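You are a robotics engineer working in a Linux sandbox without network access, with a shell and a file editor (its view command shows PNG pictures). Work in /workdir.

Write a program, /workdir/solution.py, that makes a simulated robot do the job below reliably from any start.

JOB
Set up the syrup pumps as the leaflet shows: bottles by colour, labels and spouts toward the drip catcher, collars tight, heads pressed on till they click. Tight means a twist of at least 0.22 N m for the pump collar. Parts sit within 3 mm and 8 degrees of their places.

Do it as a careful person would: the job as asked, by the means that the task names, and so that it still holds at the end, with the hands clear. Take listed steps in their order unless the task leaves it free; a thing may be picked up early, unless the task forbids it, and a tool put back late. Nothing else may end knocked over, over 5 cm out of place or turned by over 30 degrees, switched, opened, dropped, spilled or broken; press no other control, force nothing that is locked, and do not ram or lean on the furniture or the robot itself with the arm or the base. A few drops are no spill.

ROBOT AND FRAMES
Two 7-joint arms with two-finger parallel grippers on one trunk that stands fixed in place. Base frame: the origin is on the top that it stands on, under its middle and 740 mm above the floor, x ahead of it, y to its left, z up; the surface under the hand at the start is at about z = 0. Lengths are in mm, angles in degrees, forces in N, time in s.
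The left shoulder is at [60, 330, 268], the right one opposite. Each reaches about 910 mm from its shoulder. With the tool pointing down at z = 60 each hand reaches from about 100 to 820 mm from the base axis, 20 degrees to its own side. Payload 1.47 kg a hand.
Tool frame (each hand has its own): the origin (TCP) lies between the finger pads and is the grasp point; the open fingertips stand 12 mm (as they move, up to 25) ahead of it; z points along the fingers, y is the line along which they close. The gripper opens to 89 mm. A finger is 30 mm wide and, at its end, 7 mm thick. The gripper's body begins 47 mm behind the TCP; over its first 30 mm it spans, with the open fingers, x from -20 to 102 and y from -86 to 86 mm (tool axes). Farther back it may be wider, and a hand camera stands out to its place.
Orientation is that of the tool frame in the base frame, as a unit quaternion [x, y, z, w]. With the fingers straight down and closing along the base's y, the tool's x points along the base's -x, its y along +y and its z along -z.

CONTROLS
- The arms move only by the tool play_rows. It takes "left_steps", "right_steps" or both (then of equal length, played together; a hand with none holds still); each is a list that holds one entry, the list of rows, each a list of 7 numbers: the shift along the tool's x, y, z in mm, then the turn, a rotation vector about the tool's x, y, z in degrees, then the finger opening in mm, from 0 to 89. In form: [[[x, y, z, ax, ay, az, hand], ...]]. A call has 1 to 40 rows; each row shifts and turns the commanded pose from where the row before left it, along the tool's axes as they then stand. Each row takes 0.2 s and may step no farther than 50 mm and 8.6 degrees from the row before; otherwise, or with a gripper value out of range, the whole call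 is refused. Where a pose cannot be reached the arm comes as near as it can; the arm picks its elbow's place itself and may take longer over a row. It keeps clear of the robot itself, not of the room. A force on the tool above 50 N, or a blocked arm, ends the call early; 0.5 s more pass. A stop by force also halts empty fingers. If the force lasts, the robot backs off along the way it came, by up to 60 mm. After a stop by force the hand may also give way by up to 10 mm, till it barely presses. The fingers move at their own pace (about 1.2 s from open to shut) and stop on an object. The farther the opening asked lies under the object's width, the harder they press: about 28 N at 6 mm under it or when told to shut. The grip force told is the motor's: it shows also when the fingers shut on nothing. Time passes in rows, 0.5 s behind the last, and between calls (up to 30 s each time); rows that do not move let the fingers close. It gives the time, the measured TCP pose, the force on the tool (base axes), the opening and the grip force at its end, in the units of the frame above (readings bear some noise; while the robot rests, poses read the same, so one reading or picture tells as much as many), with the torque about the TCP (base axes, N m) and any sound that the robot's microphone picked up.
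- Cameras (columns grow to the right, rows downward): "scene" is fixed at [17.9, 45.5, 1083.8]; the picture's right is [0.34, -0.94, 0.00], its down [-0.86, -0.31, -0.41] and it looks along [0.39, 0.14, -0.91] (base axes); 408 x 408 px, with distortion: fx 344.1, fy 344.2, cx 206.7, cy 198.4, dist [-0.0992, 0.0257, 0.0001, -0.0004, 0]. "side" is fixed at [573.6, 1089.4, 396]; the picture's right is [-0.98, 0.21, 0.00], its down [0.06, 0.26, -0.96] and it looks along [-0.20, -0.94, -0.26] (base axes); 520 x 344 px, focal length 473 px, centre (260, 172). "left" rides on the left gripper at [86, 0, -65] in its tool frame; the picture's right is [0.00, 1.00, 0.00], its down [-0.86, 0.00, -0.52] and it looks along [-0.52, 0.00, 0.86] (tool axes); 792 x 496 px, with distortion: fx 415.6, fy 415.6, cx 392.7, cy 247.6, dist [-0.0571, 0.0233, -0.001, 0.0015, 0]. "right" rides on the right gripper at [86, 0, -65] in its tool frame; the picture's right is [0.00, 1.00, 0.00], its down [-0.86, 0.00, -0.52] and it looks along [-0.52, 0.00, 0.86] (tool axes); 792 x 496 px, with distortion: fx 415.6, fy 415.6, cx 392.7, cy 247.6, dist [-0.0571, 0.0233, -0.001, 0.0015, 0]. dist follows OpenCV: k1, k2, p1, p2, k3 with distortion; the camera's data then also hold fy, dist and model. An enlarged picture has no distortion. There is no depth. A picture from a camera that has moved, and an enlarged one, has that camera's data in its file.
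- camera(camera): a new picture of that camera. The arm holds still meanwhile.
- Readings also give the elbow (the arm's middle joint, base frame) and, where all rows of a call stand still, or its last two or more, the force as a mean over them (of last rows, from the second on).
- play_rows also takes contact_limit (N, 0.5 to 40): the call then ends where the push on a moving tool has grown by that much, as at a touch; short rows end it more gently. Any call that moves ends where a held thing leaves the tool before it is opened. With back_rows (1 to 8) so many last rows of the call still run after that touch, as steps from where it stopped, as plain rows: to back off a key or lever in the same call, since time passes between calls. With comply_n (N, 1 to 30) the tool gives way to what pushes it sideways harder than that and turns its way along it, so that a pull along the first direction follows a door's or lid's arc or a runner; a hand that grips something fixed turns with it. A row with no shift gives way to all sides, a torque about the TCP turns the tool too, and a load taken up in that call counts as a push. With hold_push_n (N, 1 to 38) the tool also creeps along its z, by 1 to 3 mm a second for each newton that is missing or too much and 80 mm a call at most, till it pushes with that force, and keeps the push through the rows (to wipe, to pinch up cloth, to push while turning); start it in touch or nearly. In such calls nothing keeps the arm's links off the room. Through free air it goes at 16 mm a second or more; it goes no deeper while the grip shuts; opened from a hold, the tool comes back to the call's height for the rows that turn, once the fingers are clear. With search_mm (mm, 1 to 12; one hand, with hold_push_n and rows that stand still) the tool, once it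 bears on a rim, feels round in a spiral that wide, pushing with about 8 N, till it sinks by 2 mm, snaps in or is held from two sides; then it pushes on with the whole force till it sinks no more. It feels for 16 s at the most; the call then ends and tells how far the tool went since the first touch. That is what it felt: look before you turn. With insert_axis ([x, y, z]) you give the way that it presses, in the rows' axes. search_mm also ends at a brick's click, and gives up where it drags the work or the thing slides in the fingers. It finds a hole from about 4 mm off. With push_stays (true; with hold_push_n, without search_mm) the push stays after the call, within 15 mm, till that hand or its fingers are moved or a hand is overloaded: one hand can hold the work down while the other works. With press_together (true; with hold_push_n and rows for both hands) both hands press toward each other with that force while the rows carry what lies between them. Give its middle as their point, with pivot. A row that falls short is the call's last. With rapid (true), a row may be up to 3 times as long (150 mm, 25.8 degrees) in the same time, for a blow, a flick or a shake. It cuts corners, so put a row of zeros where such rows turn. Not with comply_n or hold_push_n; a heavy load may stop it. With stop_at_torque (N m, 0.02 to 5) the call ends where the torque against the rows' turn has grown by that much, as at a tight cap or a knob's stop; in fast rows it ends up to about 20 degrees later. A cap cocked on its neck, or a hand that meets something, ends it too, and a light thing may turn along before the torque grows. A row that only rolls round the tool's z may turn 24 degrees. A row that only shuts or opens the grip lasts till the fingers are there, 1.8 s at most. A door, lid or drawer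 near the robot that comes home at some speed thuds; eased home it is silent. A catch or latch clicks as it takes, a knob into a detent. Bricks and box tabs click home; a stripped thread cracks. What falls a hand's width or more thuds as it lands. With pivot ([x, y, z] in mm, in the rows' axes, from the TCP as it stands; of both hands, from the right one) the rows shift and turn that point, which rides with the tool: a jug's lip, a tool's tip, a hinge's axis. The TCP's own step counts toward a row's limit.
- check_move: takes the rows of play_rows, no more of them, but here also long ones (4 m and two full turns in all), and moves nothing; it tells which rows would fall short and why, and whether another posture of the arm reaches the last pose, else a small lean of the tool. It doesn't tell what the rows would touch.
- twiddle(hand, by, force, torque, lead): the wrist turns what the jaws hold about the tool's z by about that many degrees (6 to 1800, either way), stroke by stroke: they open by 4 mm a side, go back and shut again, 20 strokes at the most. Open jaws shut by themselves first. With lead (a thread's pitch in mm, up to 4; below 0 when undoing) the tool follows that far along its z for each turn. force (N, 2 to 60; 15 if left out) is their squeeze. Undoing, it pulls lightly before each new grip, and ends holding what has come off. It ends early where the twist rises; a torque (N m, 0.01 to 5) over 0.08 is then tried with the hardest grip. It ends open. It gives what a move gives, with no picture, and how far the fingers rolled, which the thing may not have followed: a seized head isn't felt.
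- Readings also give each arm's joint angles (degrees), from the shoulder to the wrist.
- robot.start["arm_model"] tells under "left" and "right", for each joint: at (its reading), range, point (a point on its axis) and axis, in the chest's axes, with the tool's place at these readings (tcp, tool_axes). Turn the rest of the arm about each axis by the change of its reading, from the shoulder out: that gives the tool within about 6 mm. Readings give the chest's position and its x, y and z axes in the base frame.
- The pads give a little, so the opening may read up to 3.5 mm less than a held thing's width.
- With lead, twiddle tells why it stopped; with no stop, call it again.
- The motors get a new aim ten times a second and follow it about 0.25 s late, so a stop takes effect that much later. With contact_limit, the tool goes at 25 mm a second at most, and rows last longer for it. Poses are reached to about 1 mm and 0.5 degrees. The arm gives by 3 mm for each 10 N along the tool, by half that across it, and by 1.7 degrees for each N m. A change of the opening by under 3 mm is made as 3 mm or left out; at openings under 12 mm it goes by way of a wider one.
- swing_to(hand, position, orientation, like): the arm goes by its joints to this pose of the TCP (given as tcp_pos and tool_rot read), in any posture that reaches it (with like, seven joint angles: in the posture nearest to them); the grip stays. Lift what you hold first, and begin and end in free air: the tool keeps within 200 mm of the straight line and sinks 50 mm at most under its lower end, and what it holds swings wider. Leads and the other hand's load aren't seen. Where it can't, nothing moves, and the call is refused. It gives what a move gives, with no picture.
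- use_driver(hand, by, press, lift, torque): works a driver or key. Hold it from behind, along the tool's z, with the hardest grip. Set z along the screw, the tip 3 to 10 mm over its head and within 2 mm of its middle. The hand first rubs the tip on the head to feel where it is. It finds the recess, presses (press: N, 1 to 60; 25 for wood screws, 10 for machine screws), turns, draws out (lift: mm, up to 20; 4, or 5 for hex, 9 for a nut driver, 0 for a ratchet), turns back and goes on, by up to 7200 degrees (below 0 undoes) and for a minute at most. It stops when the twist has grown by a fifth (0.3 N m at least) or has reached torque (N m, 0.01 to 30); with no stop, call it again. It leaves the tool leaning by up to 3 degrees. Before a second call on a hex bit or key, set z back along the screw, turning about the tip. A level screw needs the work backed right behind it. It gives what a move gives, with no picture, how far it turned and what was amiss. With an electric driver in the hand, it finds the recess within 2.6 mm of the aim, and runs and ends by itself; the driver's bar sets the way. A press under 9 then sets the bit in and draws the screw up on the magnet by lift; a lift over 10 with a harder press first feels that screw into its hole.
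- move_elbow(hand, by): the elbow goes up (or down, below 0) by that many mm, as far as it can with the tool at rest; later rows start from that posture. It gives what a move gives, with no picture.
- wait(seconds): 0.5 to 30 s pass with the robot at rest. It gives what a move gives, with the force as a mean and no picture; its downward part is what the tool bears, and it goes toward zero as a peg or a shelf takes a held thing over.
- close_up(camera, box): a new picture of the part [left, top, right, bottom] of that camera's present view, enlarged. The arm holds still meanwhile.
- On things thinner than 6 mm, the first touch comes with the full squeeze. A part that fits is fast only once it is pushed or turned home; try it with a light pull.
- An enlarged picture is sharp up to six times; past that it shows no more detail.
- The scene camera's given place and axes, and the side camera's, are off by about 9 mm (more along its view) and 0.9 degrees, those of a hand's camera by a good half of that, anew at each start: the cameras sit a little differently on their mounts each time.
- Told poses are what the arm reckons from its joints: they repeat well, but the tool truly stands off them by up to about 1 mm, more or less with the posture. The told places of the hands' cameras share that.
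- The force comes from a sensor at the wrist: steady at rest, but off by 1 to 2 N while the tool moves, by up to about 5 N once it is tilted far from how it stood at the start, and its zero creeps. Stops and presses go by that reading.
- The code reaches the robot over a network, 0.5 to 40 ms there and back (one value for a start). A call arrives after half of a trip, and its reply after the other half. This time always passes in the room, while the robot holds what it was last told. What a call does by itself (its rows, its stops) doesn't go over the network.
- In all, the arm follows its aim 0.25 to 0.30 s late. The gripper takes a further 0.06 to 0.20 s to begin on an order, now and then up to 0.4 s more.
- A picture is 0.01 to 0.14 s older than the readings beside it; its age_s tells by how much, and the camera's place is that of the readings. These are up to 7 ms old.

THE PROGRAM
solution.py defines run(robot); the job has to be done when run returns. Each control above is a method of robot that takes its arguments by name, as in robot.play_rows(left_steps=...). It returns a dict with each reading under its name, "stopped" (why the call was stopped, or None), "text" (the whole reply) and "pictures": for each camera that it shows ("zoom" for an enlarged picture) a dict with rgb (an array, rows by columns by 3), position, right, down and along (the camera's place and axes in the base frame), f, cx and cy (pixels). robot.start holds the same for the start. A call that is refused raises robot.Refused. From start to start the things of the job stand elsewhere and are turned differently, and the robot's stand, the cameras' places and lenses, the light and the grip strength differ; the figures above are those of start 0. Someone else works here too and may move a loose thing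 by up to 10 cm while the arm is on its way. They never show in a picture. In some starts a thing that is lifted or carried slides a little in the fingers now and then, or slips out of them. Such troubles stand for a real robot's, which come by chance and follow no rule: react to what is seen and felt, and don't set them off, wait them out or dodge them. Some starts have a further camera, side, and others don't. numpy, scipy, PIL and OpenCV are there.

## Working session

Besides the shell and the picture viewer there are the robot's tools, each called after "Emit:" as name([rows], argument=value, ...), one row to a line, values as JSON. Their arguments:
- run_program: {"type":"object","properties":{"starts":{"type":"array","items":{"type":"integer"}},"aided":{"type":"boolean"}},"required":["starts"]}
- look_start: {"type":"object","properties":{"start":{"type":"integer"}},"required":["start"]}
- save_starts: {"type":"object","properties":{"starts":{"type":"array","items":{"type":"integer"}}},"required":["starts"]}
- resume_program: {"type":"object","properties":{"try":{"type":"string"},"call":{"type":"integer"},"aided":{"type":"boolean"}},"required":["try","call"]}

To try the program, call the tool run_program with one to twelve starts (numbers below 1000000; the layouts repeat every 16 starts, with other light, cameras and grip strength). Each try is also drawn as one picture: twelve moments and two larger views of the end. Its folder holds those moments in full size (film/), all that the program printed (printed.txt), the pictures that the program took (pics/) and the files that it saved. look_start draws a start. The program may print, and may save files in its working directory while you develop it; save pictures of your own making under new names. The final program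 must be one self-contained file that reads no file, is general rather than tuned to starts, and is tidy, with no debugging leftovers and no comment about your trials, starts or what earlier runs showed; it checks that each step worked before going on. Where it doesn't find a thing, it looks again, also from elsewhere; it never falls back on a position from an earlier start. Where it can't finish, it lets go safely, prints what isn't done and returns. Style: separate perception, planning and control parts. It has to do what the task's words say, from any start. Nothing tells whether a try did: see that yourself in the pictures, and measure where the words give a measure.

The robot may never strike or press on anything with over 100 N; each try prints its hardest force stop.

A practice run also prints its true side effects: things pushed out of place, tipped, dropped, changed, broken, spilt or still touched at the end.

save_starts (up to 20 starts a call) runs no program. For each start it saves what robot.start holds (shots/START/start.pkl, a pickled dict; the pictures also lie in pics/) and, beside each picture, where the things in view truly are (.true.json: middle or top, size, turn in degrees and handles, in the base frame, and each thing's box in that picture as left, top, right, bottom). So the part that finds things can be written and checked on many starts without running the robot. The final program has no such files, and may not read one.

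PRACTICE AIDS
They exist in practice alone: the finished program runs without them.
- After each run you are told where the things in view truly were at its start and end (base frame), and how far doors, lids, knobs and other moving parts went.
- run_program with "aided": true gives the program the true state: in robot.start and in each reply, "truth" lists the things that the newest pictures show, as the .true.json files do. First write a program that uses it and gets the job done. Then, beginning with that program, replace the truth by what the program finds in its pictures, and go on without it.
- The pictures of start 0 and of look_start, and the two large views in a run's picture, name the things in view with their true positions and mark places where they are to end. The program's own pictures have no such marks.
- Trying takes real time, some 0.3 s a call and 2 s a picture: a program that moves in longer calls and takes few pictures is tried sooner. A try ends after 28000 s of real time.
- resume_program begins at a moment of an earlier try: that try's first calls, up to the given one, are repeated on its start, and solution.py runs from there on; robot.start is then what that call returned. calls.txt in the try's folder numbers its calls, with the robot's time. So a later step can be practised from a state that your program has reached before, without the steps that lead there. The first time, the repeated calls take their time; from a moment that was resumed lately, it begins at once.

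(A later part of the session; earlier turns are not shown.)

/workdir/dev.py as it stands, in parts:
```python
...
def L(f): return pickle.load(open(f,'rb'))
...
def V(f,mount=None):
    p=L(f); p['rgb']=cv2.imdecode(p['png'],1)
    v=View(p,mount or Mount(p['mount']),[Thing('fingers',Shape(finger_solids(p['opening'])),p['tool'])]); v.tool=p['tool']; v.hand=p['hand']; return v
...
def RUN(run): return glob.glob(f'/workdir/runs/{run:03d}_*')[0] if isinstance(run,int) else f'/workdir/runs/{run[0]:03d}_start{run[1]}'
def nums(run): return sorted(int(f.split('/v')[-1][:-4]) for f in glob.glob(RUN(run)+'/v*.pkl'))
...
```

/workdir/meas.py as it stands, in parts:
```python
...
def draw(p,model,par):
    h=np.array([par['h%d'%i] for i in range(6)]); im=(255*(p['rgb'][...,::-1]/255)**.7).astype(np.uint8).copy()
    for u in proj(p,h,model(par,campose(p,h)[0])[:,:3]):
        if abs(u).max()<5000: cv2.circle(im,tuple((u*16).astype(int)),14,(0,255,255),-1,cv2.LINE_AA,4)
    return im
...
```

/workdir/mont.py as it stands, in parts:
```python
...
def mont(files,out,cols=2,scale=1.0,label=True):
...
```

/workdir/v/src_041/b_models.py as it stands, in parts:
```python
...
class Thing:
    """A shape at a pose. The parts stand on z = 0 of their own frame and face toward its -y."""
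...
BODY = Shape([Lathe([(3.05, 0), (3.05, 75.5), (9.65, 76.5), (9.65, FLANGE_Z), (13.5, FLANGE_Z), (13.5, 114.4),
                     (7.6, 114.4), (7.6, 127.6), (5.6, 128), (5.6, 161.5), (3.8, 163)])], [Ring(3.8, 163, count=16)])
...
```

Emit:
run_program(starts=[98,101,102,120,121,123,125,127], aided=true)

```text
start 98: the program ran to its end; ended at 880 s after 485 calls; force stops 0; side effects: none; picture: runs/043_start98/film.png
truly, at the start (base frame, mm): syrup caddy middle [219.0, 241.0, 17.0], turned -123.0 degrees; drip catcher middle [255.0, -184.0, 9.0], turned -135.0 degrees; syrup bottle middle [380.0, 426.0, 64.0], turned -163.0 degrees; pump body middle [690.0, 282.0, 99.0], turned -149.0 degrees; pump spring middle [397.0, 0.0, 12.0], turned -7.0 degrees; syrup bottle middle [288.0, 499.0, 64.0], turned -95.0 degrees; pump body middle [634.0, 249.0, 99.0], turned -149.0 degrees; pump spring middle [129.0, 70.0, 12.0], turned -123.0 degrees; syrup bottle middle [393.0, 135.0, 64.0], turned -131.0 degrees; pump body middle [578.0, 216.0, 99.0], turned -149.0 degrees; pump spring middle [317.0, 16.0, 12.0], turned 115.0 degrees; pump collar middle [345.0, 67.0, 10.0], turned 28.0 degrees; pump collar middle [103.0, 7.0, 10.0], turned 37.0 degrees; pump collar middle [58.0, -113.0, 10.0], turned -155.0 degrees; pump head middle [249.0, -76.0, 14.0], turned -112.0 degrees; pump head middle [154.0, -106.0, 14.0], turned -130.0 degrees
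truly, at the end (base frame, mm): syrup caddy middle [219.0, 241.0, 17.0], turned -123.0 degrees; drip catcher middle [183.0, 257.0, 20.0], turned -123.0 degrees; syrup bottle middle [380.0, 426.0, 64.0], turned -163.0 degrees; pump body middle [690.0, 282.0, 99.0], turned -149.0 degrees; pump spring middle [397.0, 0.0, 12.0], turned -7.0 degrees; syrup bottle middle [288.0, 499.0, 64.0], turned -95.0 degrees; pump body middle [634.0, 249.0, 99.0], turned -149.0 degrees; pump spring middle [129.0, 70.0, 12.0], turned -123.0 degrees; syrup bottle middle [393.0, 135.0, 64.0], turned -131.0 degrees; pump body middle [578.0, 216.0, 99.0], turned -149.0 degrees; pump spring middle [317.0, 16.0, 12.0], turned 115.0 degrees; pump collar middle [345.0, 67.0, 10.0], turned 28.0 degrees; pump collar middle [103.0, 7.0, 10.0], turned 37.0 degrees; pump collar middle [58.0, -113.0, 10.0], turned -155.0 degrees; pump head middle [249.0, -76.0, 14.0], turned -112.0 degrees; pump head middle [154.0, -106.0, 14.0], turned -130.0 degrees
Setback: the hand has no room above the caddy.
Setback: the hand has no room above the caddy.
Setback: the hand has no room above the caddy.
Setback: the hand has no room above the caddy.
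Setback: the hand has no room above the caddy.
Setback: the hand has no room above the caddy.
Setback: the hand has no room above the caddy.

start 101: the program ran to its end; ended at 3996 s after 1444 calls; force stops 0; side effects: none; picture: runs/043_start101/film.png
truly, at the start (base frame, mm): syrup caddy middle [394.0, 207.0, 17.0], turned -138.0 degrees; drip catcher middle [295.0, -147.0, 9.0], turned 41.0 degrees; syrup bottle middle [593.0, 452.0, 64.0], turned 49.0 degrees; pump body middle [716.0, 374.0, 99.0], turned -127.0 degrees; pump spring middle [266.0, 321.0, 12.0], turned -26.0 degrees; syrup bottle middle [559.0, 532.0, 64.0], turned 62.0 degrees; pump body middle [677.0, 322.0, 99.0], turned -127.0 degrees; pump spring middle [521.0, 133.0, 12.0], turned -51.0 degrees; syrup bottle middle [446.0, 448.0, 64.0], turned -93.0 degrees; pump body middle [639.0, 270.0, 99.0], turned -127.0 degrees; pump spring middle [257.0, 59.0, 12.0], turned 178.0 degrees; pump collar middle [155.0, 251.0, 10.0], turned 133.0 degrees; pump collar middle [182.0, 139.0, 10.0], turned -21.0 degrees; pump collar middle [22.0, 101.0, 10.0], turned -103.0 degrees; pump head middle [387.0, -5.0, 14.0], turned 80.0 degrees; pump head middle [240.0, -37.0, 14.0], turned -174.0 degrees
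truly, at the end (base frame, mm): syrup caddy middle [394.0, 207.0, 17.0], turned -138.0 degrees; drip catcher middle [368.0, 236.0, 17.0], turned 42.0 degrees; syrup bottle middle [479.0, 239.0, 74.0], turned -138.0 degrees; pump body middle [353.0, 126.0, 109.0], turned -166.0 degrees; pump spring middle [266.0, 321.0, 12.0], turned -26.0 degrees; syrup bottle middle [415.0, 183.0, 74.0], turned -136.0 degrees; pump body middle [478.0, 239.0, 108.0], turned -143.0 degrees; pump spring middle [521.0, 133.0, 12.0], turned -51.0 degrees; syrup bottle middle [353.0, 126.0, 74.0], turned -138.0 degrees; pump body middle [415.0, 183.0, 108.0], turned -134.0 degrees; pump spring middle [257.0, 59.0, 12.0], turned 178.0 degrees; pump collar middle [479.0, 239.0, 135.0], turned 121.0 degrees; pump collar middle [369.0, 160.0, 52.0], turned -48.0 degrees; pump collar middle [415.0, 183.0, 135.0], turned -35.0 degrees; pump head middle [328.0, 53.0, 14.0], turned 26.0 degrees; pump head middle [240.0, -37.0, 14.0], turned -174.0 degrees
Setback: the left arm was stopped (stopped in row 8 (left hand): the held thing left the tool).
Setback: the left arm was stopped (stopped in row 13 (left hand): the held thing left the tool).
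Setback: injected drop.
Setback: no collar is to be seen within reach.
Setback: no collar is to be seen within reach.
Setback: no collar is to be seen within reach.

start 102: the program ran to its end; ended at 2313 s after 997 calls; force stops 0; side effects: syrup collar3 on the floor; picture: runs/043_start102/film.png
truly, at the start (base frame, mm): syrup caddy middle [382.0, 278.0, 17.0], turned -49.0 degrees; drip catcher middle [346.0, -102.0, 9.0], turned -123.0 degrees; syrup bottle middle [612.0, 557.0, 64.0], turned 169.0 degrees; pump body middle [748.0, 387.0, 99.0], turned -124.0 degrees; pump spring middle [185.0, 134.0, 12.0], turned 60.0 degrees; syrup bottle middle [818.0, 474.0, 64.0], turned 177.0 degrees; pump body middle [711.0, 334.0, 99.0], turned -124.0 degrees; pump spring middle [502.0, 28.0, 12.0], turned 88.0 degrees; syrup bottle middle [494.0, 361.0, 64.0], turned 69.0 degrees; pump body middle [675.0, 280.0, 99.0], turned -124.0 degrees; pump spring middle [189.0, 224.0, 12.0], turned 79.0 degrees; pump collar middle [303.0, 47.0, 10.0], turned -128.0 degrees; pump collar middle [101.0, 72.0, 10.0], turned 35.0 degrees; pump collar middle [158.0, 34.0, 10.0], turned 152.0 degrees; pump head middle [279.0, -28.0, 14.0], turned -130.0 degrees; pump head middle [201.0, -56.0, 14.0], turned 116.0 degrees
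truly, at the end (base frame, mm): syrup caddy middle [382.0, 278.0, 17.0], turned -49.0 degrees; drip catcher middle [353.0, 253.0, 17.0], turned -49.0 degrees; syrup bottle middle [351.0, 364.0, 74.0], turned -48.0 degrees; pump body middle [462.0, 234.0, 109.0], turned -90.0 degrees; pump spring middle [185.0, 134.0, 12.0], turned 60.0 degrees; syrup bottle middle [407.0, 299.0, 74.0], turned -48.0 degrees; pump body middle [352.0, 363.0, 108.0], turned -114.0 degrees; pump spring middle [502.0, 28.0, 12.0], turned 88.0 degrees; syrup bottle middle [462.0, 235.0, 74.0], turned -50.0 degrees; pump body middle [407.0, 299.0, 108.0], turned -121.0 degrees; pump spring middle [189.0, 224.0, 12.0], turned 79.0 degrees; pump collar middle [407.0, 299.0, 135.0], turned -98.0 degrees; pump collar middle [351.0, 364.0, 135.0], turned 114.0 degrees; pump collar middle [7.0, 660.0, -730.0], turned -88.0 degrees; pump head middle [279.0, -28.0, 14.0], turned -130.0 degrees; pump head middle [201.0, -56.0, 14.0], turned 116.0 degrees
Setback: the left arm was stopped (stopped in row 14 (left hand): the held thing left the tool).
Setback: the body is not where it was.
Setback: injected drop.
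Setback: the fingers did not close on the collar.
Setback: injected drop.
Setback: no collar is to be seen within reach.
Setback: no collar is to be seen within reach.
Setback: no collar is to be seen within reach.

start 120: the program ran to its end; ended at 2527 s after 1191 calls; force stops 1, the hardest at 50 N; side effects: none; picture: runs/043_start120/film.png
truly, at the start (base frame, mm): syrup caddy middle [359.0, 340.0, 17.0], turned -56.0 degrees; drip catcher middle [325.0, -113.0, 9.0], turned -135.0 degrees; syrup bottle middle [587.0, 447.0, 64.0], turned -34.0 degrees; pump body middle [754.0, 328.0, 99.0], turned -149.0 degrees; pump spring middle [477.0, 59.0, 12.0], turned 53.0 degrees; syrup bottle middle [715.0, 506.0, 64.0], turned 67.0 degrees; pump body middle [698.0, 295.0, 99.0], turned -149.0 degrees; pump spring middle [216.0, 130.0, 12.0], turned 8.0 degrees; syrup bottle middle [467.0, 441.0, 64.0], turned 146.0 degrees; pump body middle [642.0, 261.0, 99.0], turned -149.0 degrees; pump spring middle [306.0, 14.0, 12.0], turned -43.0 degrees; pump collar middle [256.0, 233.0, 10.0], turned 173.0 degrees; pump collar middle [163.0, 258.0, 10.0], turned 143.0 degrees; pump collar middle [80.0, 142.0, 10.0], turned -103.0 degrees; pump head middle [453.0, 118.0, 14.0], turned 117.0 degrees; pump head middle [199.0, 1.0, 14.0], turned -108.0 degrees
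truly, at the end (base frame, mm): syrup caddy middle [359.0, 340.0, 17.0], turned -56.0 degrees; drip catcher middle [327.0, 318.0, 17.0], turned -56.0 degrees; syrup bottle middle [338.0, 428.0, 74.0], turned -57.0 degrees; pump body middle [434.0, 287.0, 108.0], turned -161.0 degrees; pump spring middle [339.0, 428.0, 157.0], turned 102.0 degrees; syrup bottle middle [386.0, 358.0, 74.0], turned -55.0 degrees; pump body middle [339.0, 429.0, 108.0], turned 1.0 degrees; pump spring middle [433.0, 287.0, 157.0], turned 52.0 degrees; syrup bottle middle [433.0, 287.0, 74.0], turned -57.0 degrees; pump body middle [386.0, 358.0, 108.0], turned -58.0 degrees; pump spring middle [387.0, 359.0, 157.0], turned 25.0 degrees; pump collar middle [386.0, 358.0, 135.0], turned -146.0 degrees; pump collar middle [433.0, 287.0, 135.0], turned 169.0 degrees; pump collar middle [338.0, 428.0, 135.0], turned -22.0 degrees; pump head middle [322.0, 417.0, 184.0], turned -56.0 degrees; pump head middle [370.0, 347.0, 184.0], turned -56.0 degrees
Setback: the left arm was stopped (stopped in row 3 (left hand): the force on the tool passed its limit at 50 N (the readings are from after the stop)).
Setback: the left arm was stopped (stopped in row 7 (left hand): the held thing left the tool).
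Setback: the body is not on its seat.
Setback: injected drop.
Setback: the fingers did not close on the collar.
Setback: injected drop.
Setback: the left arm was stopped (stopped in row 5 (left hand): the held thing left the tool).

start 121: the program ran to its end; ended at 2258 s after 1068 calls; force stops 1, the hardest at 50 N; side effects: none; picture: runs/043_start121/film.png
truly, at the start (base frame, mm): syrup caddy middle [287.0, 170.0, 17.0], turned -56.0 degrees; drip catcher middle [384.0, -267.0, 9.0], turned 168.0 degrees; syrup bottle middle [507.0, 401.0, 64.0], turned -10.0 degrees; pump body middle [708.0, 338.0, 99.0], turned -163.0 degrees; pump spring middle [434.0, 198.0, 12.0], turned -123.0 degrees; syrup bottle middle [465.0, 580.0, 64.0], turned 84.0 degrees; pump body middle [645.0, 320.0, 99.0], turned -163.0 degrees; pump spring middle [111.0, -73.0, 12.0], turned 123.0 degrees; syrup bottle middle [378.0, 411.0, 64.0], turned 130.0 degrees; pump body middle [583.0, 301.0, 99.0], turned -163.0 degrees; pump spring middle [68.0, 42.0, 12.0], turned -94.0 degrees; pump collar middle [219.0, 48.0, 10.0], turned -30.0 degrees; pump collar middle [88.0, 159.0, 10.0], turned -118.0 degrees; pump collar middle [116.0, -176.0, 10.0], turned 125.0 degrees; pump head middle [404.0, -11.0, 14.0], turned -164.0 degrees; pump head middle [271.0, -87.0, 14.0], turned 8.0 degrees
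truly, at the end (base frame, mm): syrup caddy middle [287.0, 170.0, 17.0], turned -56.0 degrees; drip catcher middle [255.0, 149.0, 17.0], turned -56.0 degrees; syrup bottle middle [268.0, 258.0, 74.0], turned -56.0 degrees; pump body middle [363.0, 117.0, 108.0], turned -81.0 degrees; pump spring middle [315.0, 187.0, 157.0], turned -135.0 degrees; syrup bottle middle [314.0, 187.0, 74.0], turned -56.0 degrees; pump body middle [314.0, 187.0, 108.0], turned 168.0 degrees; pump spring middle [363.0, 117.0, 157.0], turned 69.0 degrees; syrup bottle middle [362.0, 117.0, 74.0], turned -56.0 degrees; pump body middle [268.0, 258.0, 108.0], turned -176.0 degrees; pump spring middle [268.0, 257.0, 157.0], turned -33.0 degrees; pump collar middle [314.0, 187.0, 135.0], turned -9.0 degrees; pump collar middle [362.0, 117.0, 135.0], turned -38.0 degrees; pump collar middle [268.0, 258.0, 135.0], turned 71.0 degrees; pump head middle [298.0, 176.0, 184.0], turned -56.0 degrees; pump head middle [251.0, 247.0, 184.0], turned -56.0 degrees
Setback: injected drop.
Setback: the left arm was stopped (out of reach).
Setback: the fingers did not close on the collar.
Setback: injected drop.
Setback: injected drop.
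Setback: the fingers met something beside the head.
Setback: the left arm was stopped (out of reach).

start 123: the program ran to its end; ended at 3760 s after 1110 calls; force stops 0; side effects: none; picture: runs/043_start123/film.png
truly, at the start (base frame, mm): syrup caddy middle [360.0, 251.0, 17.0], turned 14.0 degrees; drip catcher middle [331.0, -199.0, 9.0], turned 85.0 degrees; syrup bottle middle [669.0, 533.0, 64.0], turned 52.0 degrees; pump body middle [751.0, 418.0, 99.0], turned -139.0 degrees; pump spring middle [524.0, 138.0, 12.0], turned 163.0 degrees; syrup bottle middle [719.0, 590.0, 64.0], turned -38.0 degrees; pump body middle [702.0, 375.0, 99.0], turned -139.0 degrees; pump spring middle [407.0, 3.0, 12.0], turned -149.0 degrees; syrup bottle middle [422.0, 466.0, 64.0], turned 24.0 degrees; pump body middle [653.0, 332.0, 99.0], turned -139.0 degrees; pump spring middle [445.0, 54.0, 12.0], turned -19.0 degrees; pump collar middle [168.0, 148.0, 10.0], turned -15.0 degrees; pump collar middle [207.0, 29.0, 10.0], turned -44.0 degrees; pump collar middle [101.0, 64.0, 10.0], turned -76.0 degrees; pump head middle [308.0, 8.0, 14.0], turned -141.0 degrees; pump head middle [252.0, -92.0, 14.0], turned 140.0 degrees
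truly, at the end (base frame, mm): syrup caddy middle [360.0, 251.0, 17.0], turned 14.0 degrees; drip catcher middle [370.0, 215.0, 17.0], turned -166.0 degrees; syrup bottle middle [269.0, 262.0, 74.0], turned 14.0 degrees; pump body middle [269.0, 263.0, 109.0], turned -16.0 degrees; pump spring middle [524.0, 138.0, 12.0], turned 163.0 degrees; syrup bottle middle [352.0, 283.0, 74.0], turned 14.0 degrees; pump body middle [654.0, 326.0, 138.0], turned 171.0 degrees; pump spring middle [407.0, 3.0, 12.0], turned -149.0 degrees; syrup bottle middle [433.0, 304.0, 74.0], turned 14.0 degrees; pump body middle [352.0, 284.0, 109.0], turned -151.0 degrees; pump spring middle [445.0, 54.0, 12.0], turned -19.0 degrees; pump collar middle [168.0, 148.0, 10.0], turned -15.0 degrees; pump collar middle [207.0, 29.0, 10.0], turned -44.0 degrees; pump collar middle [101.0, 64.0, 10.0], turned -76.0 degrees; pump head middle [308.0, 8.0, 14.0], turned -141.0 degrees; pump head middle [252.0, -92.0, 14.0], turned 140.0 degrees
Setback: injected drop.
Setback: no body is to be seen within reach.
Setback: no body is to be seen within reach.
Setback: no body is to be seen within reach.

start 125: the program ran to its end; ended at 1557 s after 695 calls; force stops 1, the hardest at 50 N; side effects: none; picture: runs/043_start125/film.png
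truly, at the start (base frame, mm): syrup caddy middle [471.0, 135.0, 17.0], turned 41.0 degrees; drip catcher middle [345.0, -163.0, 9.0], turned -103.0 degrees; syrup bottle middle [643.0, 487.0, 64.0], turned 46.0 degrees; pump body middle [726.0, 341.0, 99.0], turned -136.0 degrees; pump spring middle [185.0, -124.0, 12.0], turned -36.0 degrees; syrup bottle middle [827.0, 395.0, 64.0], turned 137.0 degrees; pump body middle [679.0, 296.0, 99.0], turned -136.0 degrees; pump spring middle [166.0, 220.0, 12.0], turned -89.0 degrees; syrup bottle middle [443.0, 535.0, 64.0], turned 19.0 degrees; pump body middle [632.0, 250.0, 99.0], turned -136.0 degrees; pump spring middle [128.0, 26.0, 12.0], turned -130.0 degrees; pump collar middle [168.0, 58.0, 10.0], turned 137.0 degrees; pump collar middle [226.0, 131.0, 10.0], turned -17.0 degrees; pump collar middle [82.0, 88.0, 10.0], turned 65.0 degrees; pump head middle [294.0, 8.0, 14.0], turned 12.0 degrees; pump head middle [257.0, -56.0, 14.0], turned -125.0 degrees
truly, at the end (base frame, mm): syrup caddy middle [471.0, 135.0, 17.0], turned 41.0 degrees; drip catcher middle [496.0, 107.0, 17.0], turned -139.0 degrees; syrup bottle middle [386.0, 104.0, 74.0], turned 41.0 degrees; pump body middle [515.0, 215.0, 108.0], turned 159.0 degrees; pump spring middle [451.0, 159.0, 157.0], turned 20.0 degrees; syrup bottle middle [451.0, 160.0, 74.0], turned 41.0 degrees; pump body middle [386.0, 104.0, 108.0], turned -171.0 degrees; pump spring middle [515.0, 215.0, 157.0], turned -60.0 degrees; syrup bottle middle [515.0, 215.0, 74.0], turned 41.0 degrees; pump body middle [451.0, 159.0, 108.0], turned -153.0 degrees; pump spring middle [386.0, 104.0, 157.0], turned -74.0 degrees; pump collar middle [451.0, 160.0, 135.0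], turned 167.0 degrees; pump collar middle [386.0, 104.0, 135.0], turned 5.0 degrees; pump collar middle [515.0, 215.0, 135.0], turned 111.0 degrees; pump head middle [464.0, 144.0, 184.0], turned 40.0 degrees; pump head middle [399.0, 89.0, 184.0], turned 41.0 degrees
Setback: injected drop.
Setback: the body had to be pushed into the open.

start 127: the program ran to its end; ended at 1367 s after 619 calls; force stops 0; side effects: none; picture: runs/043_start127/film.png
truly, at the start (base frame, mm): syrup caddy middle [456.0, 172.0, 17.0], turned 125.0 degrees; drip catcher middle [365.0, -107.0, 9.0], turned -133.0 degrees; syrup bottle middle [506.0, 372.0, 64.0], turned -147.0 degrees; pump body middle [724.0, 412.0, 99.0], turned -110.0 degrees; pump spring middle [237.0, -183.0, 12.0], turned -145.0 degrees; syrup bottle middle [611.0, 511.0, 64.0], turned -99.0 degrees; pump body middle [702.0, 351.0, 99.0], turned -110.0 degrees; pump spring middle [255.0, 264.0, 12.0], turned -100.0 degrees; syrup bottle middle [388.0, 444.0, 64.0], turned 81.0 degrees; pump body middle [680.0, 290.0, 99.0], turned -110.0 degrees; pump spring middle [198.0, 61.0, 12.0], turned 73.0 degrees; pump collar middle [247.0, 158.0, 10.0], turned -167.0 degrees; pump collar middle [122.0, 104.0, 10.0], turned -136.0 degrees; pump collar middle [123.0, 17.0, 10.0], turned -144.0 degrees; pump head middle [330.0, 11.0, 14.0], turned 126.0 degrees; pump head middle [216.0, -25.0, 14.0], turned -137.0 degrees
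truly, at the end (base frame, mm): syrup caddy middle [456.0, 172.0, 17.0], turned 125.0 degrees; drip catcher middle [487.0, 194.0, 17.0], turned -55.0 degrees; syrup bottle middle [478.0, 83.0, 74.0], turned 126.0 degrees; pump body middle [382.0, 222.0, 108.0], turned -100.0 degrees; pump spring middle [478.0, 84.0, 157.0], turned -109.0 degrees; syrup bottle middle [430.0, 153.0, 74.0], turned 125.0 degrees; pump body middle [478.0, 83.0, 108.0], turned 30.0 degrees; pump spring middle [382.0, 222.0, 157.0], turned -100.0 degrees; syrup bottle middle [382.0, 223.0, 74.0], turned 125.0 degrees; pump body middle [430.0, 153.0, 108.0], turned -132.0 degrees; pump spring middle [430.0, 152.0, 157.0], turned 105.0 degrees; pump collar middle [430.0, 153.0, 135.0], turned 26.0 degrees; pump collar middle [478.0, 83.0, 135.0], turned -124.0 degrees; pump collar middle [382.0, 223.0, 135.0], turned -82.0 degrees; pump head middle [446.0, 164.0, 184.0], turned 126.0 degrees; pump head middle [495.0, 95.0, 184.0], turned 124.0 degrees
Setback: injected drop.
Setback: injected drop.
```

```bash
cd /workdir; f() { sed 's/ T\[[^]]*\]//; s/ J\[[^]]*\]//' | cut -c1-230; }; n=$(grep -n "step ((put in (catcher" runs/043_start98/log.txt | head -1 | cut -d: -f1); sed -n "$n,+48p" runs/043_start98/log.txt | f
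```

```text
  v79 step ((put in (catcher 1)))
 #81 136s l 30r  at [367.4 587.1 399.7] F[ 0.   0.1 -0.5] op 88.9/0.1 
 #82 138s l 0r {'swing': 1} at [365.9 587.6 400.4] F[ 0.1  0.1 -0.2] op 88.9/0.0 
  v83 plan <catcher [ 252. -184.    0.] 45> left t0 l0 [-0.  0. 32.] None 53.51
 #85 148s l 40r  at [ 251.2 -185.   110. ] F[ 0.2  0.  -0.3] op 66.1/0.1 
 #86 149s l 2r  at [ 251.  -184.2  106.9] F[ 0.1 -0.1 -0.1] op 66.1/0.1 
  v87 sight catcher [[ 254.64 -183.38    0.  ] yaw 45.16 tilt 0.0 share 0.94 n 198] [ 2.12 -1.26  0.    0.   -0.    0.3 ]
 #88 150s l 2r  at [ 253.9 -183.3   86. ] F[-0.1  0.1 -0.4] op 66.1/0.1 
 #89 153s l 14r {'contact_limit': 6} at [ 254.3 -183.5   32. ] F[ 0.1 -0.2 -0.2] op 66.1/0.0 
 #90 155s l 1r  at [ 254.3 -183.5   32. ] F[ 0.4 -0.7 -0.1] op 50.2/23.8 
 #91 156s l 4r  at [ 254.6 -184.    71.8] F[ 0.   0.2 -2.2] op 50.2/23.4 
  v92 in hand catcher [[ 255.28 -184.01   40.45] yaw 45.19 tilt 0.1 share 1.00 n 146] [ 0.55  0.03 -0.37 -0.03  0.11  0.05] (((255.00 -184.00 49.00) -135.00 0 (40.00 57.00)))
 #94 164s l 37r  at [549.7 399.   64.2] F[-0.1  0.2 -2.2] op 50.2/24.0 
  v95 in hand catcher [[550.62 399.46  32.91] yaw 89.72 tilt 0.3 share 1.00 n 146] [ 0.05 -0.01 -0.09 -0.04  0.03 -0.02] (((550.00 399.00 41.00) -90.00 0 (31.00 50.00)))
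 #96 167s l 7r {'contact_limit': 4} at [549.9 399.6  38.2] F[ 0.3 -0.3 -1.5] op 50.2/24.0 
 #97 168s l 3r {'contact_limit': 4} at [550.6 399.8  32. ] F[-0.2 -0.3 -0.9] op 50.2/23.6 {'stopped': 'row 3: touch'}
 #98 169s l 1r  at [550.6 399.8  31.9] F[-0.1 -0.1 -0.5] op 54.3/0.1 
 #99 171s l 6r  at [549.1 399.5  91.9] F[-0.1  0.2 -0.7] op 54.3/0.0 
  == checkpoint 99
  v99 step ((put in (catcher 1)))
  v100 plan <catcher [550. 400.   0.] 90> left t180 l24 [76. -0. 33.] 1 44.02
 #102 180s l 27r  at [549.5 507.2 102.1] F[ 0.   0.  -0.6] op 65.7/0.1 
  v103 sight catcher [[550.59 399.09   0.  ] yaw 89.81 tilt 0.0 share 0.92 n 220] [-0.91 -0.59  0.    0.    0.   -0.19]
 #104 181s l 2r  at [550.1 497.9  83.4] F[ 0.5  0.  -0.4] op 65.7/0.0 
 #105 184s l 14r {'contact_limit': 6} at [550.4 475.9  33.7] F[ 0.1 -0.1 -0.4] op 65.7/0.0 
 #106 186s l 1r  at [550.4 476.   33.8] F[-0.1  0.2  0.5] op 50.2/24.8 
 #107 187s l 4r  at [550.6 491.9  69.9] F[ 0.  -0.3 -2. ] op 50.2/25.0 
  v108 in hand catcher [[550.07 415.86  36.97] yaw 90.04 tilt 0.1 share 0.98 n 220] [-0.41 -0.15 -0.27 -0.11  0.04 -0.22] (((550.00 416.00 45.00) -90.00 0 (36.00 53.00)))
 #110 193s l 23r  at [228.9 325.5  73.1] F[ 0.2  0.1 -1.9] op 50.2/24.9 
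  v111 in hand catcher [[186.6  262.33  40.24] yaw 57.08 tilt 0.2 share 0.26 n 220] [-0.24  0.07  0.01 -0.05  0.19 -0.1 ] (((187.00 262.00 44.00) -123.00 3 (29.00 58.00)))
  v111 slid catcher [[191.28 270.04  36.79] yaw 56.96 tilt 2.7 share 0.84 n 220] [ 7.12 -0.06 -3.18  0.05  2.91 -0.03]
  v111 sight station [[219.52 242.08   0.  ] yaw -122.86 tilt 0.0 share 0.75 n 154] [-1.47 -0.03  0.    0.    0.    0.24]
  v111 sight caddy [[219.52 242.08   0.  ] yaw -122.86 tilt 0.0 share 0.75 n 154] [-0.  0.  0.  0.  0.  0.]
 #112 195s l 3r  at [223.7 324.3  60.5] F[ 0.1  0.3 -2. ] op 50.2/24.5 
 #113 196s l 6r  at [224.3 324.4  51.8] F[0.4 0.4 0. ] op 50.2/25.0 
 #114 198s l 5r  at [221.5 322.9  51.7] F[ 1.1 -0.1  0.1] op 50.2/24.9 
 #115 200s l 6r  at [221.7 323.2  47.2] F[ 0.3  0.2 -1.6] op 50.2/24.8 
 #116 201s l 3r  at [222.3 323.6  47. ] F[ 3.1 -3.4 -1.1] op 50.2/25.0 
 #117 203s l 1r  at [222.3 323.5  46.8] F[ 0.2  0.1 -0.6] op 54.3/0.2 
 #118 205s l 6r  at [230.2 351.4  99.2] F[ 0.3  0.  -0.4] op 54.3/0.0 
  v119 sight catcher [[187.22 262.69  14.13] yaw 56.95 tilt 0.0 share 0.65 n 220] [-0.21  0.82  6.13  0.    0.   -0.19]
  v119 placed catcher (((183.00 257.00 20.00) -123.00 2 (8.00 31.00)))
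  == checkpoint 119
  v119 step ((put in (catcher 1)))
  v119 SETBACK the hand has no room above the caddy
 #120 208s l 12r  at [229.7 351.  259.8] F[ 0.2  0.1 -0.7] op 11.8/0.0 
 #122 212s l 18r  at [528.6 288.6 349.1] F[ 0.   0.1 -0.2] op 88.9/0.1 
 #125 215s l 12r  at [486.5 528.8 349.1] F[ 0.3 -0.1 -0.2] op 88.9/0.1 
 #128 218s l 12r  at [329.6 715.4 350.1] F[ 0.2 -0.1 -0.5] op 88.9/0.1 
```

```bash
cd /workdir; f() { sed 's/ T\[[^]]*\]//' | cut -c1-250; }; grep -B14 -A6 -m1 "passed its limit" runs/043_start120/log.txt | f
```

```text
  v88 sight catcher [[ 326.62 -112.61    0.  ] yaw 45.07 tilt 0.0 share 0.72 n 220] [ 1.01 -0.39  0.    0.   -0.    0.02]
 #89 138s l 2r  at [ 277.2 -163.    86.9] F[-0.1 -0.1 -0.3] op 66.1/0.0 J[32, 28, 38, 110, -23, 48, -53] 
 #90 142s l 14r {'contact_limit': 6} at [ 276.6 -162.7   32.2] F[-0.3 -0.1 -0.4] op 66.1/0.0 J[35, 34, 34, 111, -28, 42, -50] 
 #91 143s l 1r  at [ 277.7 -162.6   32.4] F[ 0.1 -0.3  0. ] op 49.9/24.0 J[35, 34, 34, 111, -28, 42, -50] 
 #92 144s l 4r  at [ 277.2 -162.3   72.6] F[-0.1 -0.4 -2. ] op 49.9/24.0 J[33, 30, 37, 111, -24, 47, -53] 
  v93 in hand catcher [[ 326.55 -112.63   41.52] yaw 44.95 tilt 0.8 share 0.83 n 103] [-0.29  0.46 -0.37 -0.01 -0.88  0.09] (((325.00 -113.00 48.00) -135.00 0 (40.00 57.00)))
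  v93 slid catcher [[ 325.46 -113.84   41.91] yaw 45.21 tilt 0.2 share 1.00 n 103] [ 1.07  0.06 -1.86  0.03  0.02 -0.17]
 #95 151s l 27r  at [366.5 261.1  70.7] F[-0.2 -0.5 -1.8] op 49.9/23.6 J[-3, -13, 17, 160, 6, 33, -48] 
  v96 in hand catcher [[328.58 317.64  40.76] yaw 123.95 tilt 0.5 share 0.99 n 105] [ 0.05 -0.03  0.02  0.    0.03  0.01] (((328.00 318.00 48.00) -56.00 0 (38.00 57.00)))
  v96 sight station [[359.71 339.4    0.  ] yaw -55.90 tilt 0.0 share 0.61 n 105] [0.73 0.27 0.   0.   0.   0.05]
  v96 sight caddy [[359.71 339.4    0.  ] yaw -55.90 tilt 0.0 share 0.61 n 105] [0. 0. 0. 0. 0. 0.]
 #97 152s l 3r  at [365.1 261.4  55.3] F[ 0.5 -0.1 -2. ] op 49.9/24.4 J[-7, -12, 24, 164, -6, 23, -34] 
 #98 154s l 6r  at [364.3 261.1  46. ] F[ 0.3 -0.2 -2.1] op 49.9/23.8 J[-9, -10, 25, 164, -8, 20, -32] 
 #99 156s l 5r  at [364.7 258.4  45. ] F[-1.   2.2 -1.1] op 49.9/24.0 J[-9, -10, 26, 164, -9, 21, -31] 
 #100 157s l 3r  at [364.4 259.1  44.5] F[ 0.4  0.  -1.9] op 49.9/24.5 J[-8, -10, 25, 165, -7, 19, -33] {'stopped': 'row 3: passed its limit at 50 N (the readings are from after the stop)'}
  v100 SETBACK the left arm was stopped (stopped in row 3 (left hand): the force on the tool passed its limit at 50 N (the readings are from after the stop))
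 #101 158s l 3r  at [364.2 259.   72. ] F[ 0.2  0.  -2. ] op 49.9/23.7 J[-4, -17, 22, 165, -1, 26, -38] 
 #103 164s l 27r  at [ 277.8 -161.3   69.5] F[ 0.  -0.4 -1.9] op 49.9/23.6 J[31, 31, 39, 111, -27, 47, -51] 
 #104 166s l 9r {'contact_limit': 4} at [ 277.9 -161.6   36.6] F[ 0.  -0.1 -1.7] op 49.9/24.3 J[33, 35, 36, 111, -30, 44, -49] 
 #105 168s l 3r {'contact_limit': 4} at [ 278.1 -162.3   32.2] F[-0.2  0.3  0.4] op 49.9/24.1 J[33, 35, 36, 111, -30, 43, -48] {'stopped': 'row 3: touch'}
 #106 169s l 1r  at [ 278.1 -161.2   32.4] F[-0.2 -0.1 -0.5] op 54.5/0.1 J[33, 35, 36, 111, -30, 43, -48] 
```

```bash
cd /workdir; f() { sed 's/ T\[[^]]*\]//; s/ F\[[^]]*\]//' | cut -c1-260; }; grep -B7 "SETBACK the left arm was stopped (out of reach" runs/043_start121/log.txt | f; echo; grep -B9 "SETBACK the fingers met something beside the head" runs/043_start121/log.txt | f; echo; grep -B12 "SETBACK the body is not on its seat" runs/043_start120/log.txt | f; grep -c "'elbow'" runs/043*/log.txt
```

```text
  v287 no slide body [[624.51 263.58  39.26] yaw -98.60 tilt 83.9 share 0.58 n 52] [-0.26  1.15  1.6   0.07  1.1   0.03]
 #289 531s l 7r  at [571.5 115.8 195.7] op 10.0/28.1 J[83, 42, -80, 104, -126, -38, 83] 
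 #290 533s l 7r  at [501.8  98.6 165.3] op 10.0/28.2 J[102, 77, -98, 107, -124, -51, 138] 
 #291 535s l 0r {'elbow': array([ 71.2,  81.9, 432. ])} at [502.   98.7 165.2] op 9.6/28.3 J[99, 53, -75, 102, -167, -39, 173] {'left hand out of reach, approached as far as the arm can': 'row 1'}
 #292 537s l 7r  at [434.4  92.3 279.3] op 9.6/27.9 J[100, 100, -126, 98, -127, -78, 176] 
 #293 537s l 0r {'elbow': array([ 53.9,  33. , 247.1])} at [434.6  92.5 278.9] op 9.6/27.8 J[100, 100, -126, 98, -128, -78, 176] {'left hand out of reach, approached as far as the arm can': 'row 1'}
 #294 539s l 7r  at [411.8  95.  293.9] op 9.6/27.6 J[86, 117, -150, 102, -115, -95, 175] {'left hand out of reach, approached as far as the arm can': 'row 3 (row 3: joint 2, 6, 7 at its end (1 is at the shoulder); short by 11.0 mm and 6.0 degrees)'}
  v294 SETBACK the left arm was stopped (out of reach)
--
 #904 1922s l 8r  at [348.5 412.9 350.3] op 88.4/0.1 J[50, -62, -45, 127, -24, 93, -58] 
 #907 1924s l 8r  at [260.5 553.1 350. ] op 88.4/0.0 J[26, -70, -45, 126, -30, 98, -50] 
  v908 station [[286.96 168.95   0.  ] yaw -56.35 tilt 0.0 share 0.73 n 4359]
  v908 bodies (0.14 0.19 0.14)
  v908 novelties (([ 216.57 -140.16    0.  ] 0.54) ([75.25 43.    0.  ] 0.35) ([342.03 156.91   0.  ] 0.32) ([745.87 287.03   0.  ] 0.30) ([794.14 277.2    0.  ] 0.30) ([702.96 295.78   0.  ] 0.30) ([532.81 361.75   0.  ] 0.30))
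 #910 1952s l 40r  at [ 229.6 -122.7  187.9] op 88.4/0.2 J[174, -26, -96, 117, -30, 63, -69] 
 #911 1953s l 4r  at [ 221.3 -127.6  180.6] op 88.4/0.1 J[175, -42, -90, 116, -46, 71, -59] {'left hand out of reach, approached as far as the arm can': 'row 1 (row 1: joint 1 at its end (1 is at the shoulder); short by 18.0 mm and 2.0 degrees)'}
  v911 SETBACK the left arm was stopped (out of reach)

  v853 sight head [[313.27 186.66 170.53] yaw -56.54 tilt 0.0 share 0.79 n 151] [ 0.13 -1.05 -2.47  0.   -0.    0.03]
  v853 fastened (((298.00 176.00 183.00) -57.00 0 (169.00 198.00)))
  == checkpoint 853
  v853 step ((put in (head 0)))
  v854 plan <head [ 226. -138.    3.] -9> left t60 l34 [ 5.  8. 31.] None 58.83
 #856 1868s l 18r  at [258.2 -98.3  95.1] op 48.4/0.0 J[78, 11, -24, 133, 59, 44, -121] 
  v857 sight head [[ 225.42 -137.07    2.62] yaw -8.81 tilt 0.0 share 0.96 n 121] [-0.46  1.21 -0.    0.    0.    0.12]
 #858 1871s l 2r  at [ 250.6 -105.3   78.7] op 48.4/0.0 J[82, 14, -26, 132, 64, 44, -123] 
 #859 1874s l 14r {'contact_limit': 6} at [ 233.1 -128.3   36.9] op 48.4/0.0 J[81, 22, -21, 129, 72, 41, -128] {'stopped': 'row 14: touch'}
  v859 SETBACK the fingers met something beside the head

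left_ft_force: [0.9, 1.1, 0.7]
left_mean force: [0.78, 0.89, 5.0]
left_ft_torque: [-0.15, 0.01, 0.15]
left_opening: 9.9
left_gripper_force: 27.9
left_joint angles: [15.8, 12.4, 25.8, 135.9, -57.0, 106.0, 1
 #357 645s l 6r {'contact_limit': 3} at [384.9 327.3 182.4] op 9.9/28.1 J[16, 15, 25, 136, -58, 105, 158] 
  v357 lowered [ 1.1  -0.41 -1.73 -0.07 -0.3   0.29] [0.5 1.8 1.4]
 #358 646s l 1r  at [385.  327.2 181.2] op 20.0/0.0 J[16, 15, 25, 136, -58, 105, 158] 
 #359 648s l 6r  at [379.  268.2 190. ] op 20.0/0.1 J[22, 20, 28, 127, -53, 112, 159] 
  v360 sight body [[385.94 357.    27.77] yaw 49.82 tilt 0.0 share 0.25 n 110] [ 0.03  0.9   0.77 -0.   -0.    0.  ]
  v360 placed body (((359.00 395.00 44.00) -54.00 83 (16.00 72.00)))
  v360 SETBACK the body is not on its seat
runs/043_start101/log.txt:0
runs/043_start102/log.txt:0
runs/043_start120/log.txt:4
runs/043_start121/log.txt:3
runs/043_start123/log.txt:0
runs/043_start125/log.txt:1
runs/043_start127/log.txt:0
runs/043_start98/log.txt:0
```

```bash
cd /workdir; f() { sed 's/ T\[[^]]*\]//; s/ J\[[^]]*\]//' | cut -c1-235; }; n=$(grep -n "SETBACK the body is not on its seat" runs/043_start120/log.txt | head -1 | cut -d: -f1); sed -n "$((n-48)),$((n-14))p" runs/043_start120/log.txt | f; cat x/zm.py | head -20
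```

```text
  v340 sight bottle [[386.22 357.46  10.  ] yaw -54.24 tilt 0.0 share 0.84 n 135] [ 0. -0.  0. -0.  0.  0.]
 #341 587s l 7r  at [410.  305.  299.9] F[1.3 1.1 0.1] op 12.8/27.2 
 #342 588s l 4r  at [383.3 335.4 295.9] F[1.2 1.5 0. ] op 12.8/27.9 
 #343 590s l 2r  at [385.3 335.9 298. ] F[0.9 1.3 0.2] op 12.8/27.5 
 #344 592s l 40r {'contact_limit': 3} at [384.4 336.  281.1] F[1.1 0.8 1.1] op 12.5/28.2 {'stopped': 'row 8: touch'}
  v344 lowered [ -0.29  -0.23 100.95  -0.03  -0.03   0.02] [1.1 0.8 1.1]
 #345 609s l 12r {'hold_push_n': 8, 'insert_axis': [-0.9856776107282406, 0.0019461887803116085, 0.16862935704763365], 'search_mm': 3} at [387.4 335.7 280.9] F[0.7 0.5 8.3] op 9.9/27.9 {'the left tool went since the first touch': [2.9, 
  v345 searched [  2.55  -2.46 100.91   0.08  -0.46  -0.02] [0.7 0.5 8.3] time_s: 608.7
left_tcp_pos: [387.4, 335.7, 280.9]
left_tool_rot: [0.561, 0.516, 0.477, -0.438]
left_ft_force: [0.7, 0.5, 8.3]
left_mean force: [0.45, 0.47, 8.39]
left_ft_torque: [0.09, 0.03, 0.16]
left_opening: 9.9
left_gripper_force: 27.9
left_joint angles: [13.3, -2.0, 27.0, 135.8, -56.8, 106.9, 1
 #346 610s l 35r {'contact_limit': 3} at [386.9 336.3 280.8] F[1.2 1.7 0.3] op 9.9/28.2 {'stopped': 'row 3: touch'}
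  v346 lowered [  2.55  -2.01 100.77  -0.07  -0.43   0.22] [1.2 1.7 0.3]
 #347 611s l 4r  at [384.8 336.2 305.5] F[1.  1.5 0.1] op 9.9/28.0 
 #349 614s l 7r  at [427.9 267.8 311.6] F[0.7 1.5 0.2] op 9.9/28.1 
 #350 615s l 6r  at [465.  209.3 316.6] F[1.  1.3 0.3] op 9.9/27.6 
  v351 in hand body [[466.98 229.5  164.05] yaw 50.67 tilt 0.1 share 0.42 n 65] [ 0.56  0.04  0.02 -0.03  0.09 -0.16] (((467.00 241.00 255.00) -175.00 7 (173.00 338.00)))
  v351 slid body [[467.29 232.7  158.63] yaw 50.70 tilt 1.8 share 0.53 n 93] [-3.42 -0.4   8.59 -0.03 -1.64 -0.37]
  v351 no slide body [[466.73 231.11 148.39] yaw 50.69 tilt 1.7 share 0.39 n 88] [-13.85  -0.27   8.38  -0.    -1.5   -0.18]
  v351 no slide body [[467.59 228.5  137.19] yaw 50.65 tilt 1.5 share 0.46 n 70] [-26.93   0.29  -0.43  -0.07   1.71  -0.39]
  v351 sight station [[386.6  356.41  10.  ] yaw -54.72 tilt 0.0 share 0.84 n 134] [ 1.48 -0.13  0.   -0.    0.    0.6 ]
  v351 sight bottle [[386.6 356.4  10. ] yaw -54.72 tilt 0.0 share 0.84 n 134] [ 0.01 -0.    0.   -0.    0.    0.  ]
 #352 618s l 7r  at [421.4 278.9 310.3] F[1.1 1.2 0.1] op 9.9/27.9 
 #353 620s l 6r  at [384.5 336.3 305.9] F[0.9 1.4 0.3] op 9.9/28.0 
 #354 621s l 3r  at [384.5 326.6 302.7] F[0.7 1.4 0.2] op 9.9/27.6 
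 #355 624s l 40r {'contact_limit': 3} at [384.5 326.6 279.3] F[0.9 1.6 1.7] op 9.9/28.2 {'stopped': 'row 10: touch'}
  v355 lowered [-0.79 -0.97 94.96 -0.19  0.12  0.11] [0.9 1.6 1.7]
 #356 643s l 12r {'hold_push_n': 8, 'insert_axis': [-0.9895263961636146, 0.007469422800953529, 0.14415865918656953], 'search_mm': 3} at [383.  328.7 199. ] F[0.9 1.1 0.7] op 9.9/27.9 {'the left tool went since the first touch': [-1.6, 
  v356 searched [ 0.67  4.38 15.11  0.77 -0.24  0.58] [0.9 1.1 0.7] time_s: 643.1
left_tcp_pos: [383.0, 328.7, 199.0]
import sys,glob,os,re
from PIL import Image,ImageDraw
d=sys.argv[1]; lo,hi=int(sys.argv[2]),int(sys.argv[3]); kind=sys.argv[4] if len(sys.argv)>4 else 'zoom'
fs=sorted([f for f in glob.glob(d+'/pics/*_%s.png'%kind) if lo<=int(os.path.basename(f).split('_')[0])<=hi],key=lambda f:int(os.path.basename(f).split('_')[0]))
n=len(fs); cols=int(sys.argv[5]) if len(sys.argv)>5 else 6; w=1560//cols
rows=(n+cols-1)//cols
M=Image.new('RGB',(cols*w,rows*w))
for i,f in enumerate(fs):
    im=Image.open(f).convert('RGB'); im.thumbnail((w,w)); ImageDraw.Draw(im).text((3,3),os.path.basename(f),fill=(255,255,0)); M.paste(im,((i%cols)*w,(i//cols)*w))
M.save('/workdir/v/m.png'); print(n,M.size)
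```

```bash
cd /workdir; f() { sed 's/ T\[[^]]*\]//; s/ J\[[^]]*\]//' | cut -c1-215; }; n=$(grep -n "SETBACK the body is not on its seat" runs/043_start120/log.txt | head -1 | cut -d: -f1); sed -n "$((n-75)),$((n-49))p" runs/043_start120/log.txt | grep -v "^ #" | f; cd x; cat > q36.py <<'E'
from cp import *
ims=[]
for n in nums((43,120)):
    if 325<=n<=352:
        f=f'{RUN((43,120))}/v{n:03d}.pkl'; v=V(f); p=L(f)
        if p['load']:
            t=Thing('body',BODY,p['reading']@p['load'][1]); im=draw(v,[t]); cv2.putText(im,str(n),(5,25),0,.8,(0,255,255),2); ims.append(im)
mont(ims,'/workdir/v/m.png',3,.65)
E
OMP_NUM_THREADS=1 python3 q36.py
```

```text
  v322 examined [488.57 358.97   0.  ] True 3 ((body [[557.99 297.73   3.04] yaw 141.66 tilt 84.6 share 0.83 n 689]))
  v322 stock (<head [ 174. -120.    0.] 10> <head [218.  -6.   0.] -108> <head [436. 109.   0.] 117> <collar [256. 233.   0.] 0> <collar [163. 258.   0.] 0> <collar [ 80. 142.   0.] 0> <spring [477.  59.   0.] -0> <
  == checkpoint 322
  v322 step ((put in (body 1)))
  v323 plan <body [558. 298.   3.] 142 tilt 85 ax 142> left t-145 l75 [-18. -13. 145.] pick s36 r304 rel s75 r302 [386. 358.  27.] 1 42.82
  v326 sight body [[558.51 297.63   3.04] yaw 141.66 tilt 84.6 share 0.78 n 219] [-0.04 -0.25 -0.47 -0.   -0.    0.  ]
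  v331 in hand body [[556.68 297.83  42.04] yaw 142.69 tilt 84.4 share 0.45 n 146] [ 0.5  -0.11  0.04  0.04  0.2   0.12] (((494.00 348.00 52.00) -127.00 87 (30.00 73.00)))
  v331 no slide body [[558.7  296.62  38.74] yaw 142.95 tilt 84.4 share 0.47 n 150] [-1.37  1.49  3.24  0.02  0.09 -0.05]
  v331 no slide body [[558.89 297.78  30.21] yaw 143.24 tilt 84.1 share 0.35 n 153] [-0.21  7.16  8.66  0.05  0.45 -0.09]
  v331 no slide body [[566.21 301.3   30.33] yaw 55.15 tilt 90.0 share 0.32 n 151] [-0.58 13.16 22.03  0.   -6.67  0.04]
  v340 in hand body [[467.18 269.08 164.14] yaw 49.18 tilt 0.2 share 0.42 n 147] [ 0.06  0.03  0.04 -0.01  0.15 -0.03] (((466.00 268.00 244.00) 164.00 3 (162.00 326.00)))
  v340 no slide body [[467.43 267.77 160.35] yaw 49.18 tilt 0.7 share 0.43 n 146] [-3.3  -0.03  1.83 -0.05 -0.72 -0.21]
  v340 slid body [[465.83 252.5  153.84] yaw 49.08 tilt 5.4 share 0.53 n 118] [-10.78   0.08  -0.26  -0.04  -5.4   -0.17]
  v340 no slide body [[465.99 255.44 141.93] yaw 49.14 tilt 3.8 share 0.44 n 122] [-22.37   0.07   1.9   -0.02  -3.8   -0.13]
  v340 sight station [[386.22 357.46  10.  ] yaw -54.24 tilt 0.0 share 0.84 n 135] [ 0.4   0.16  0.   -0.    0.    1.08]
```

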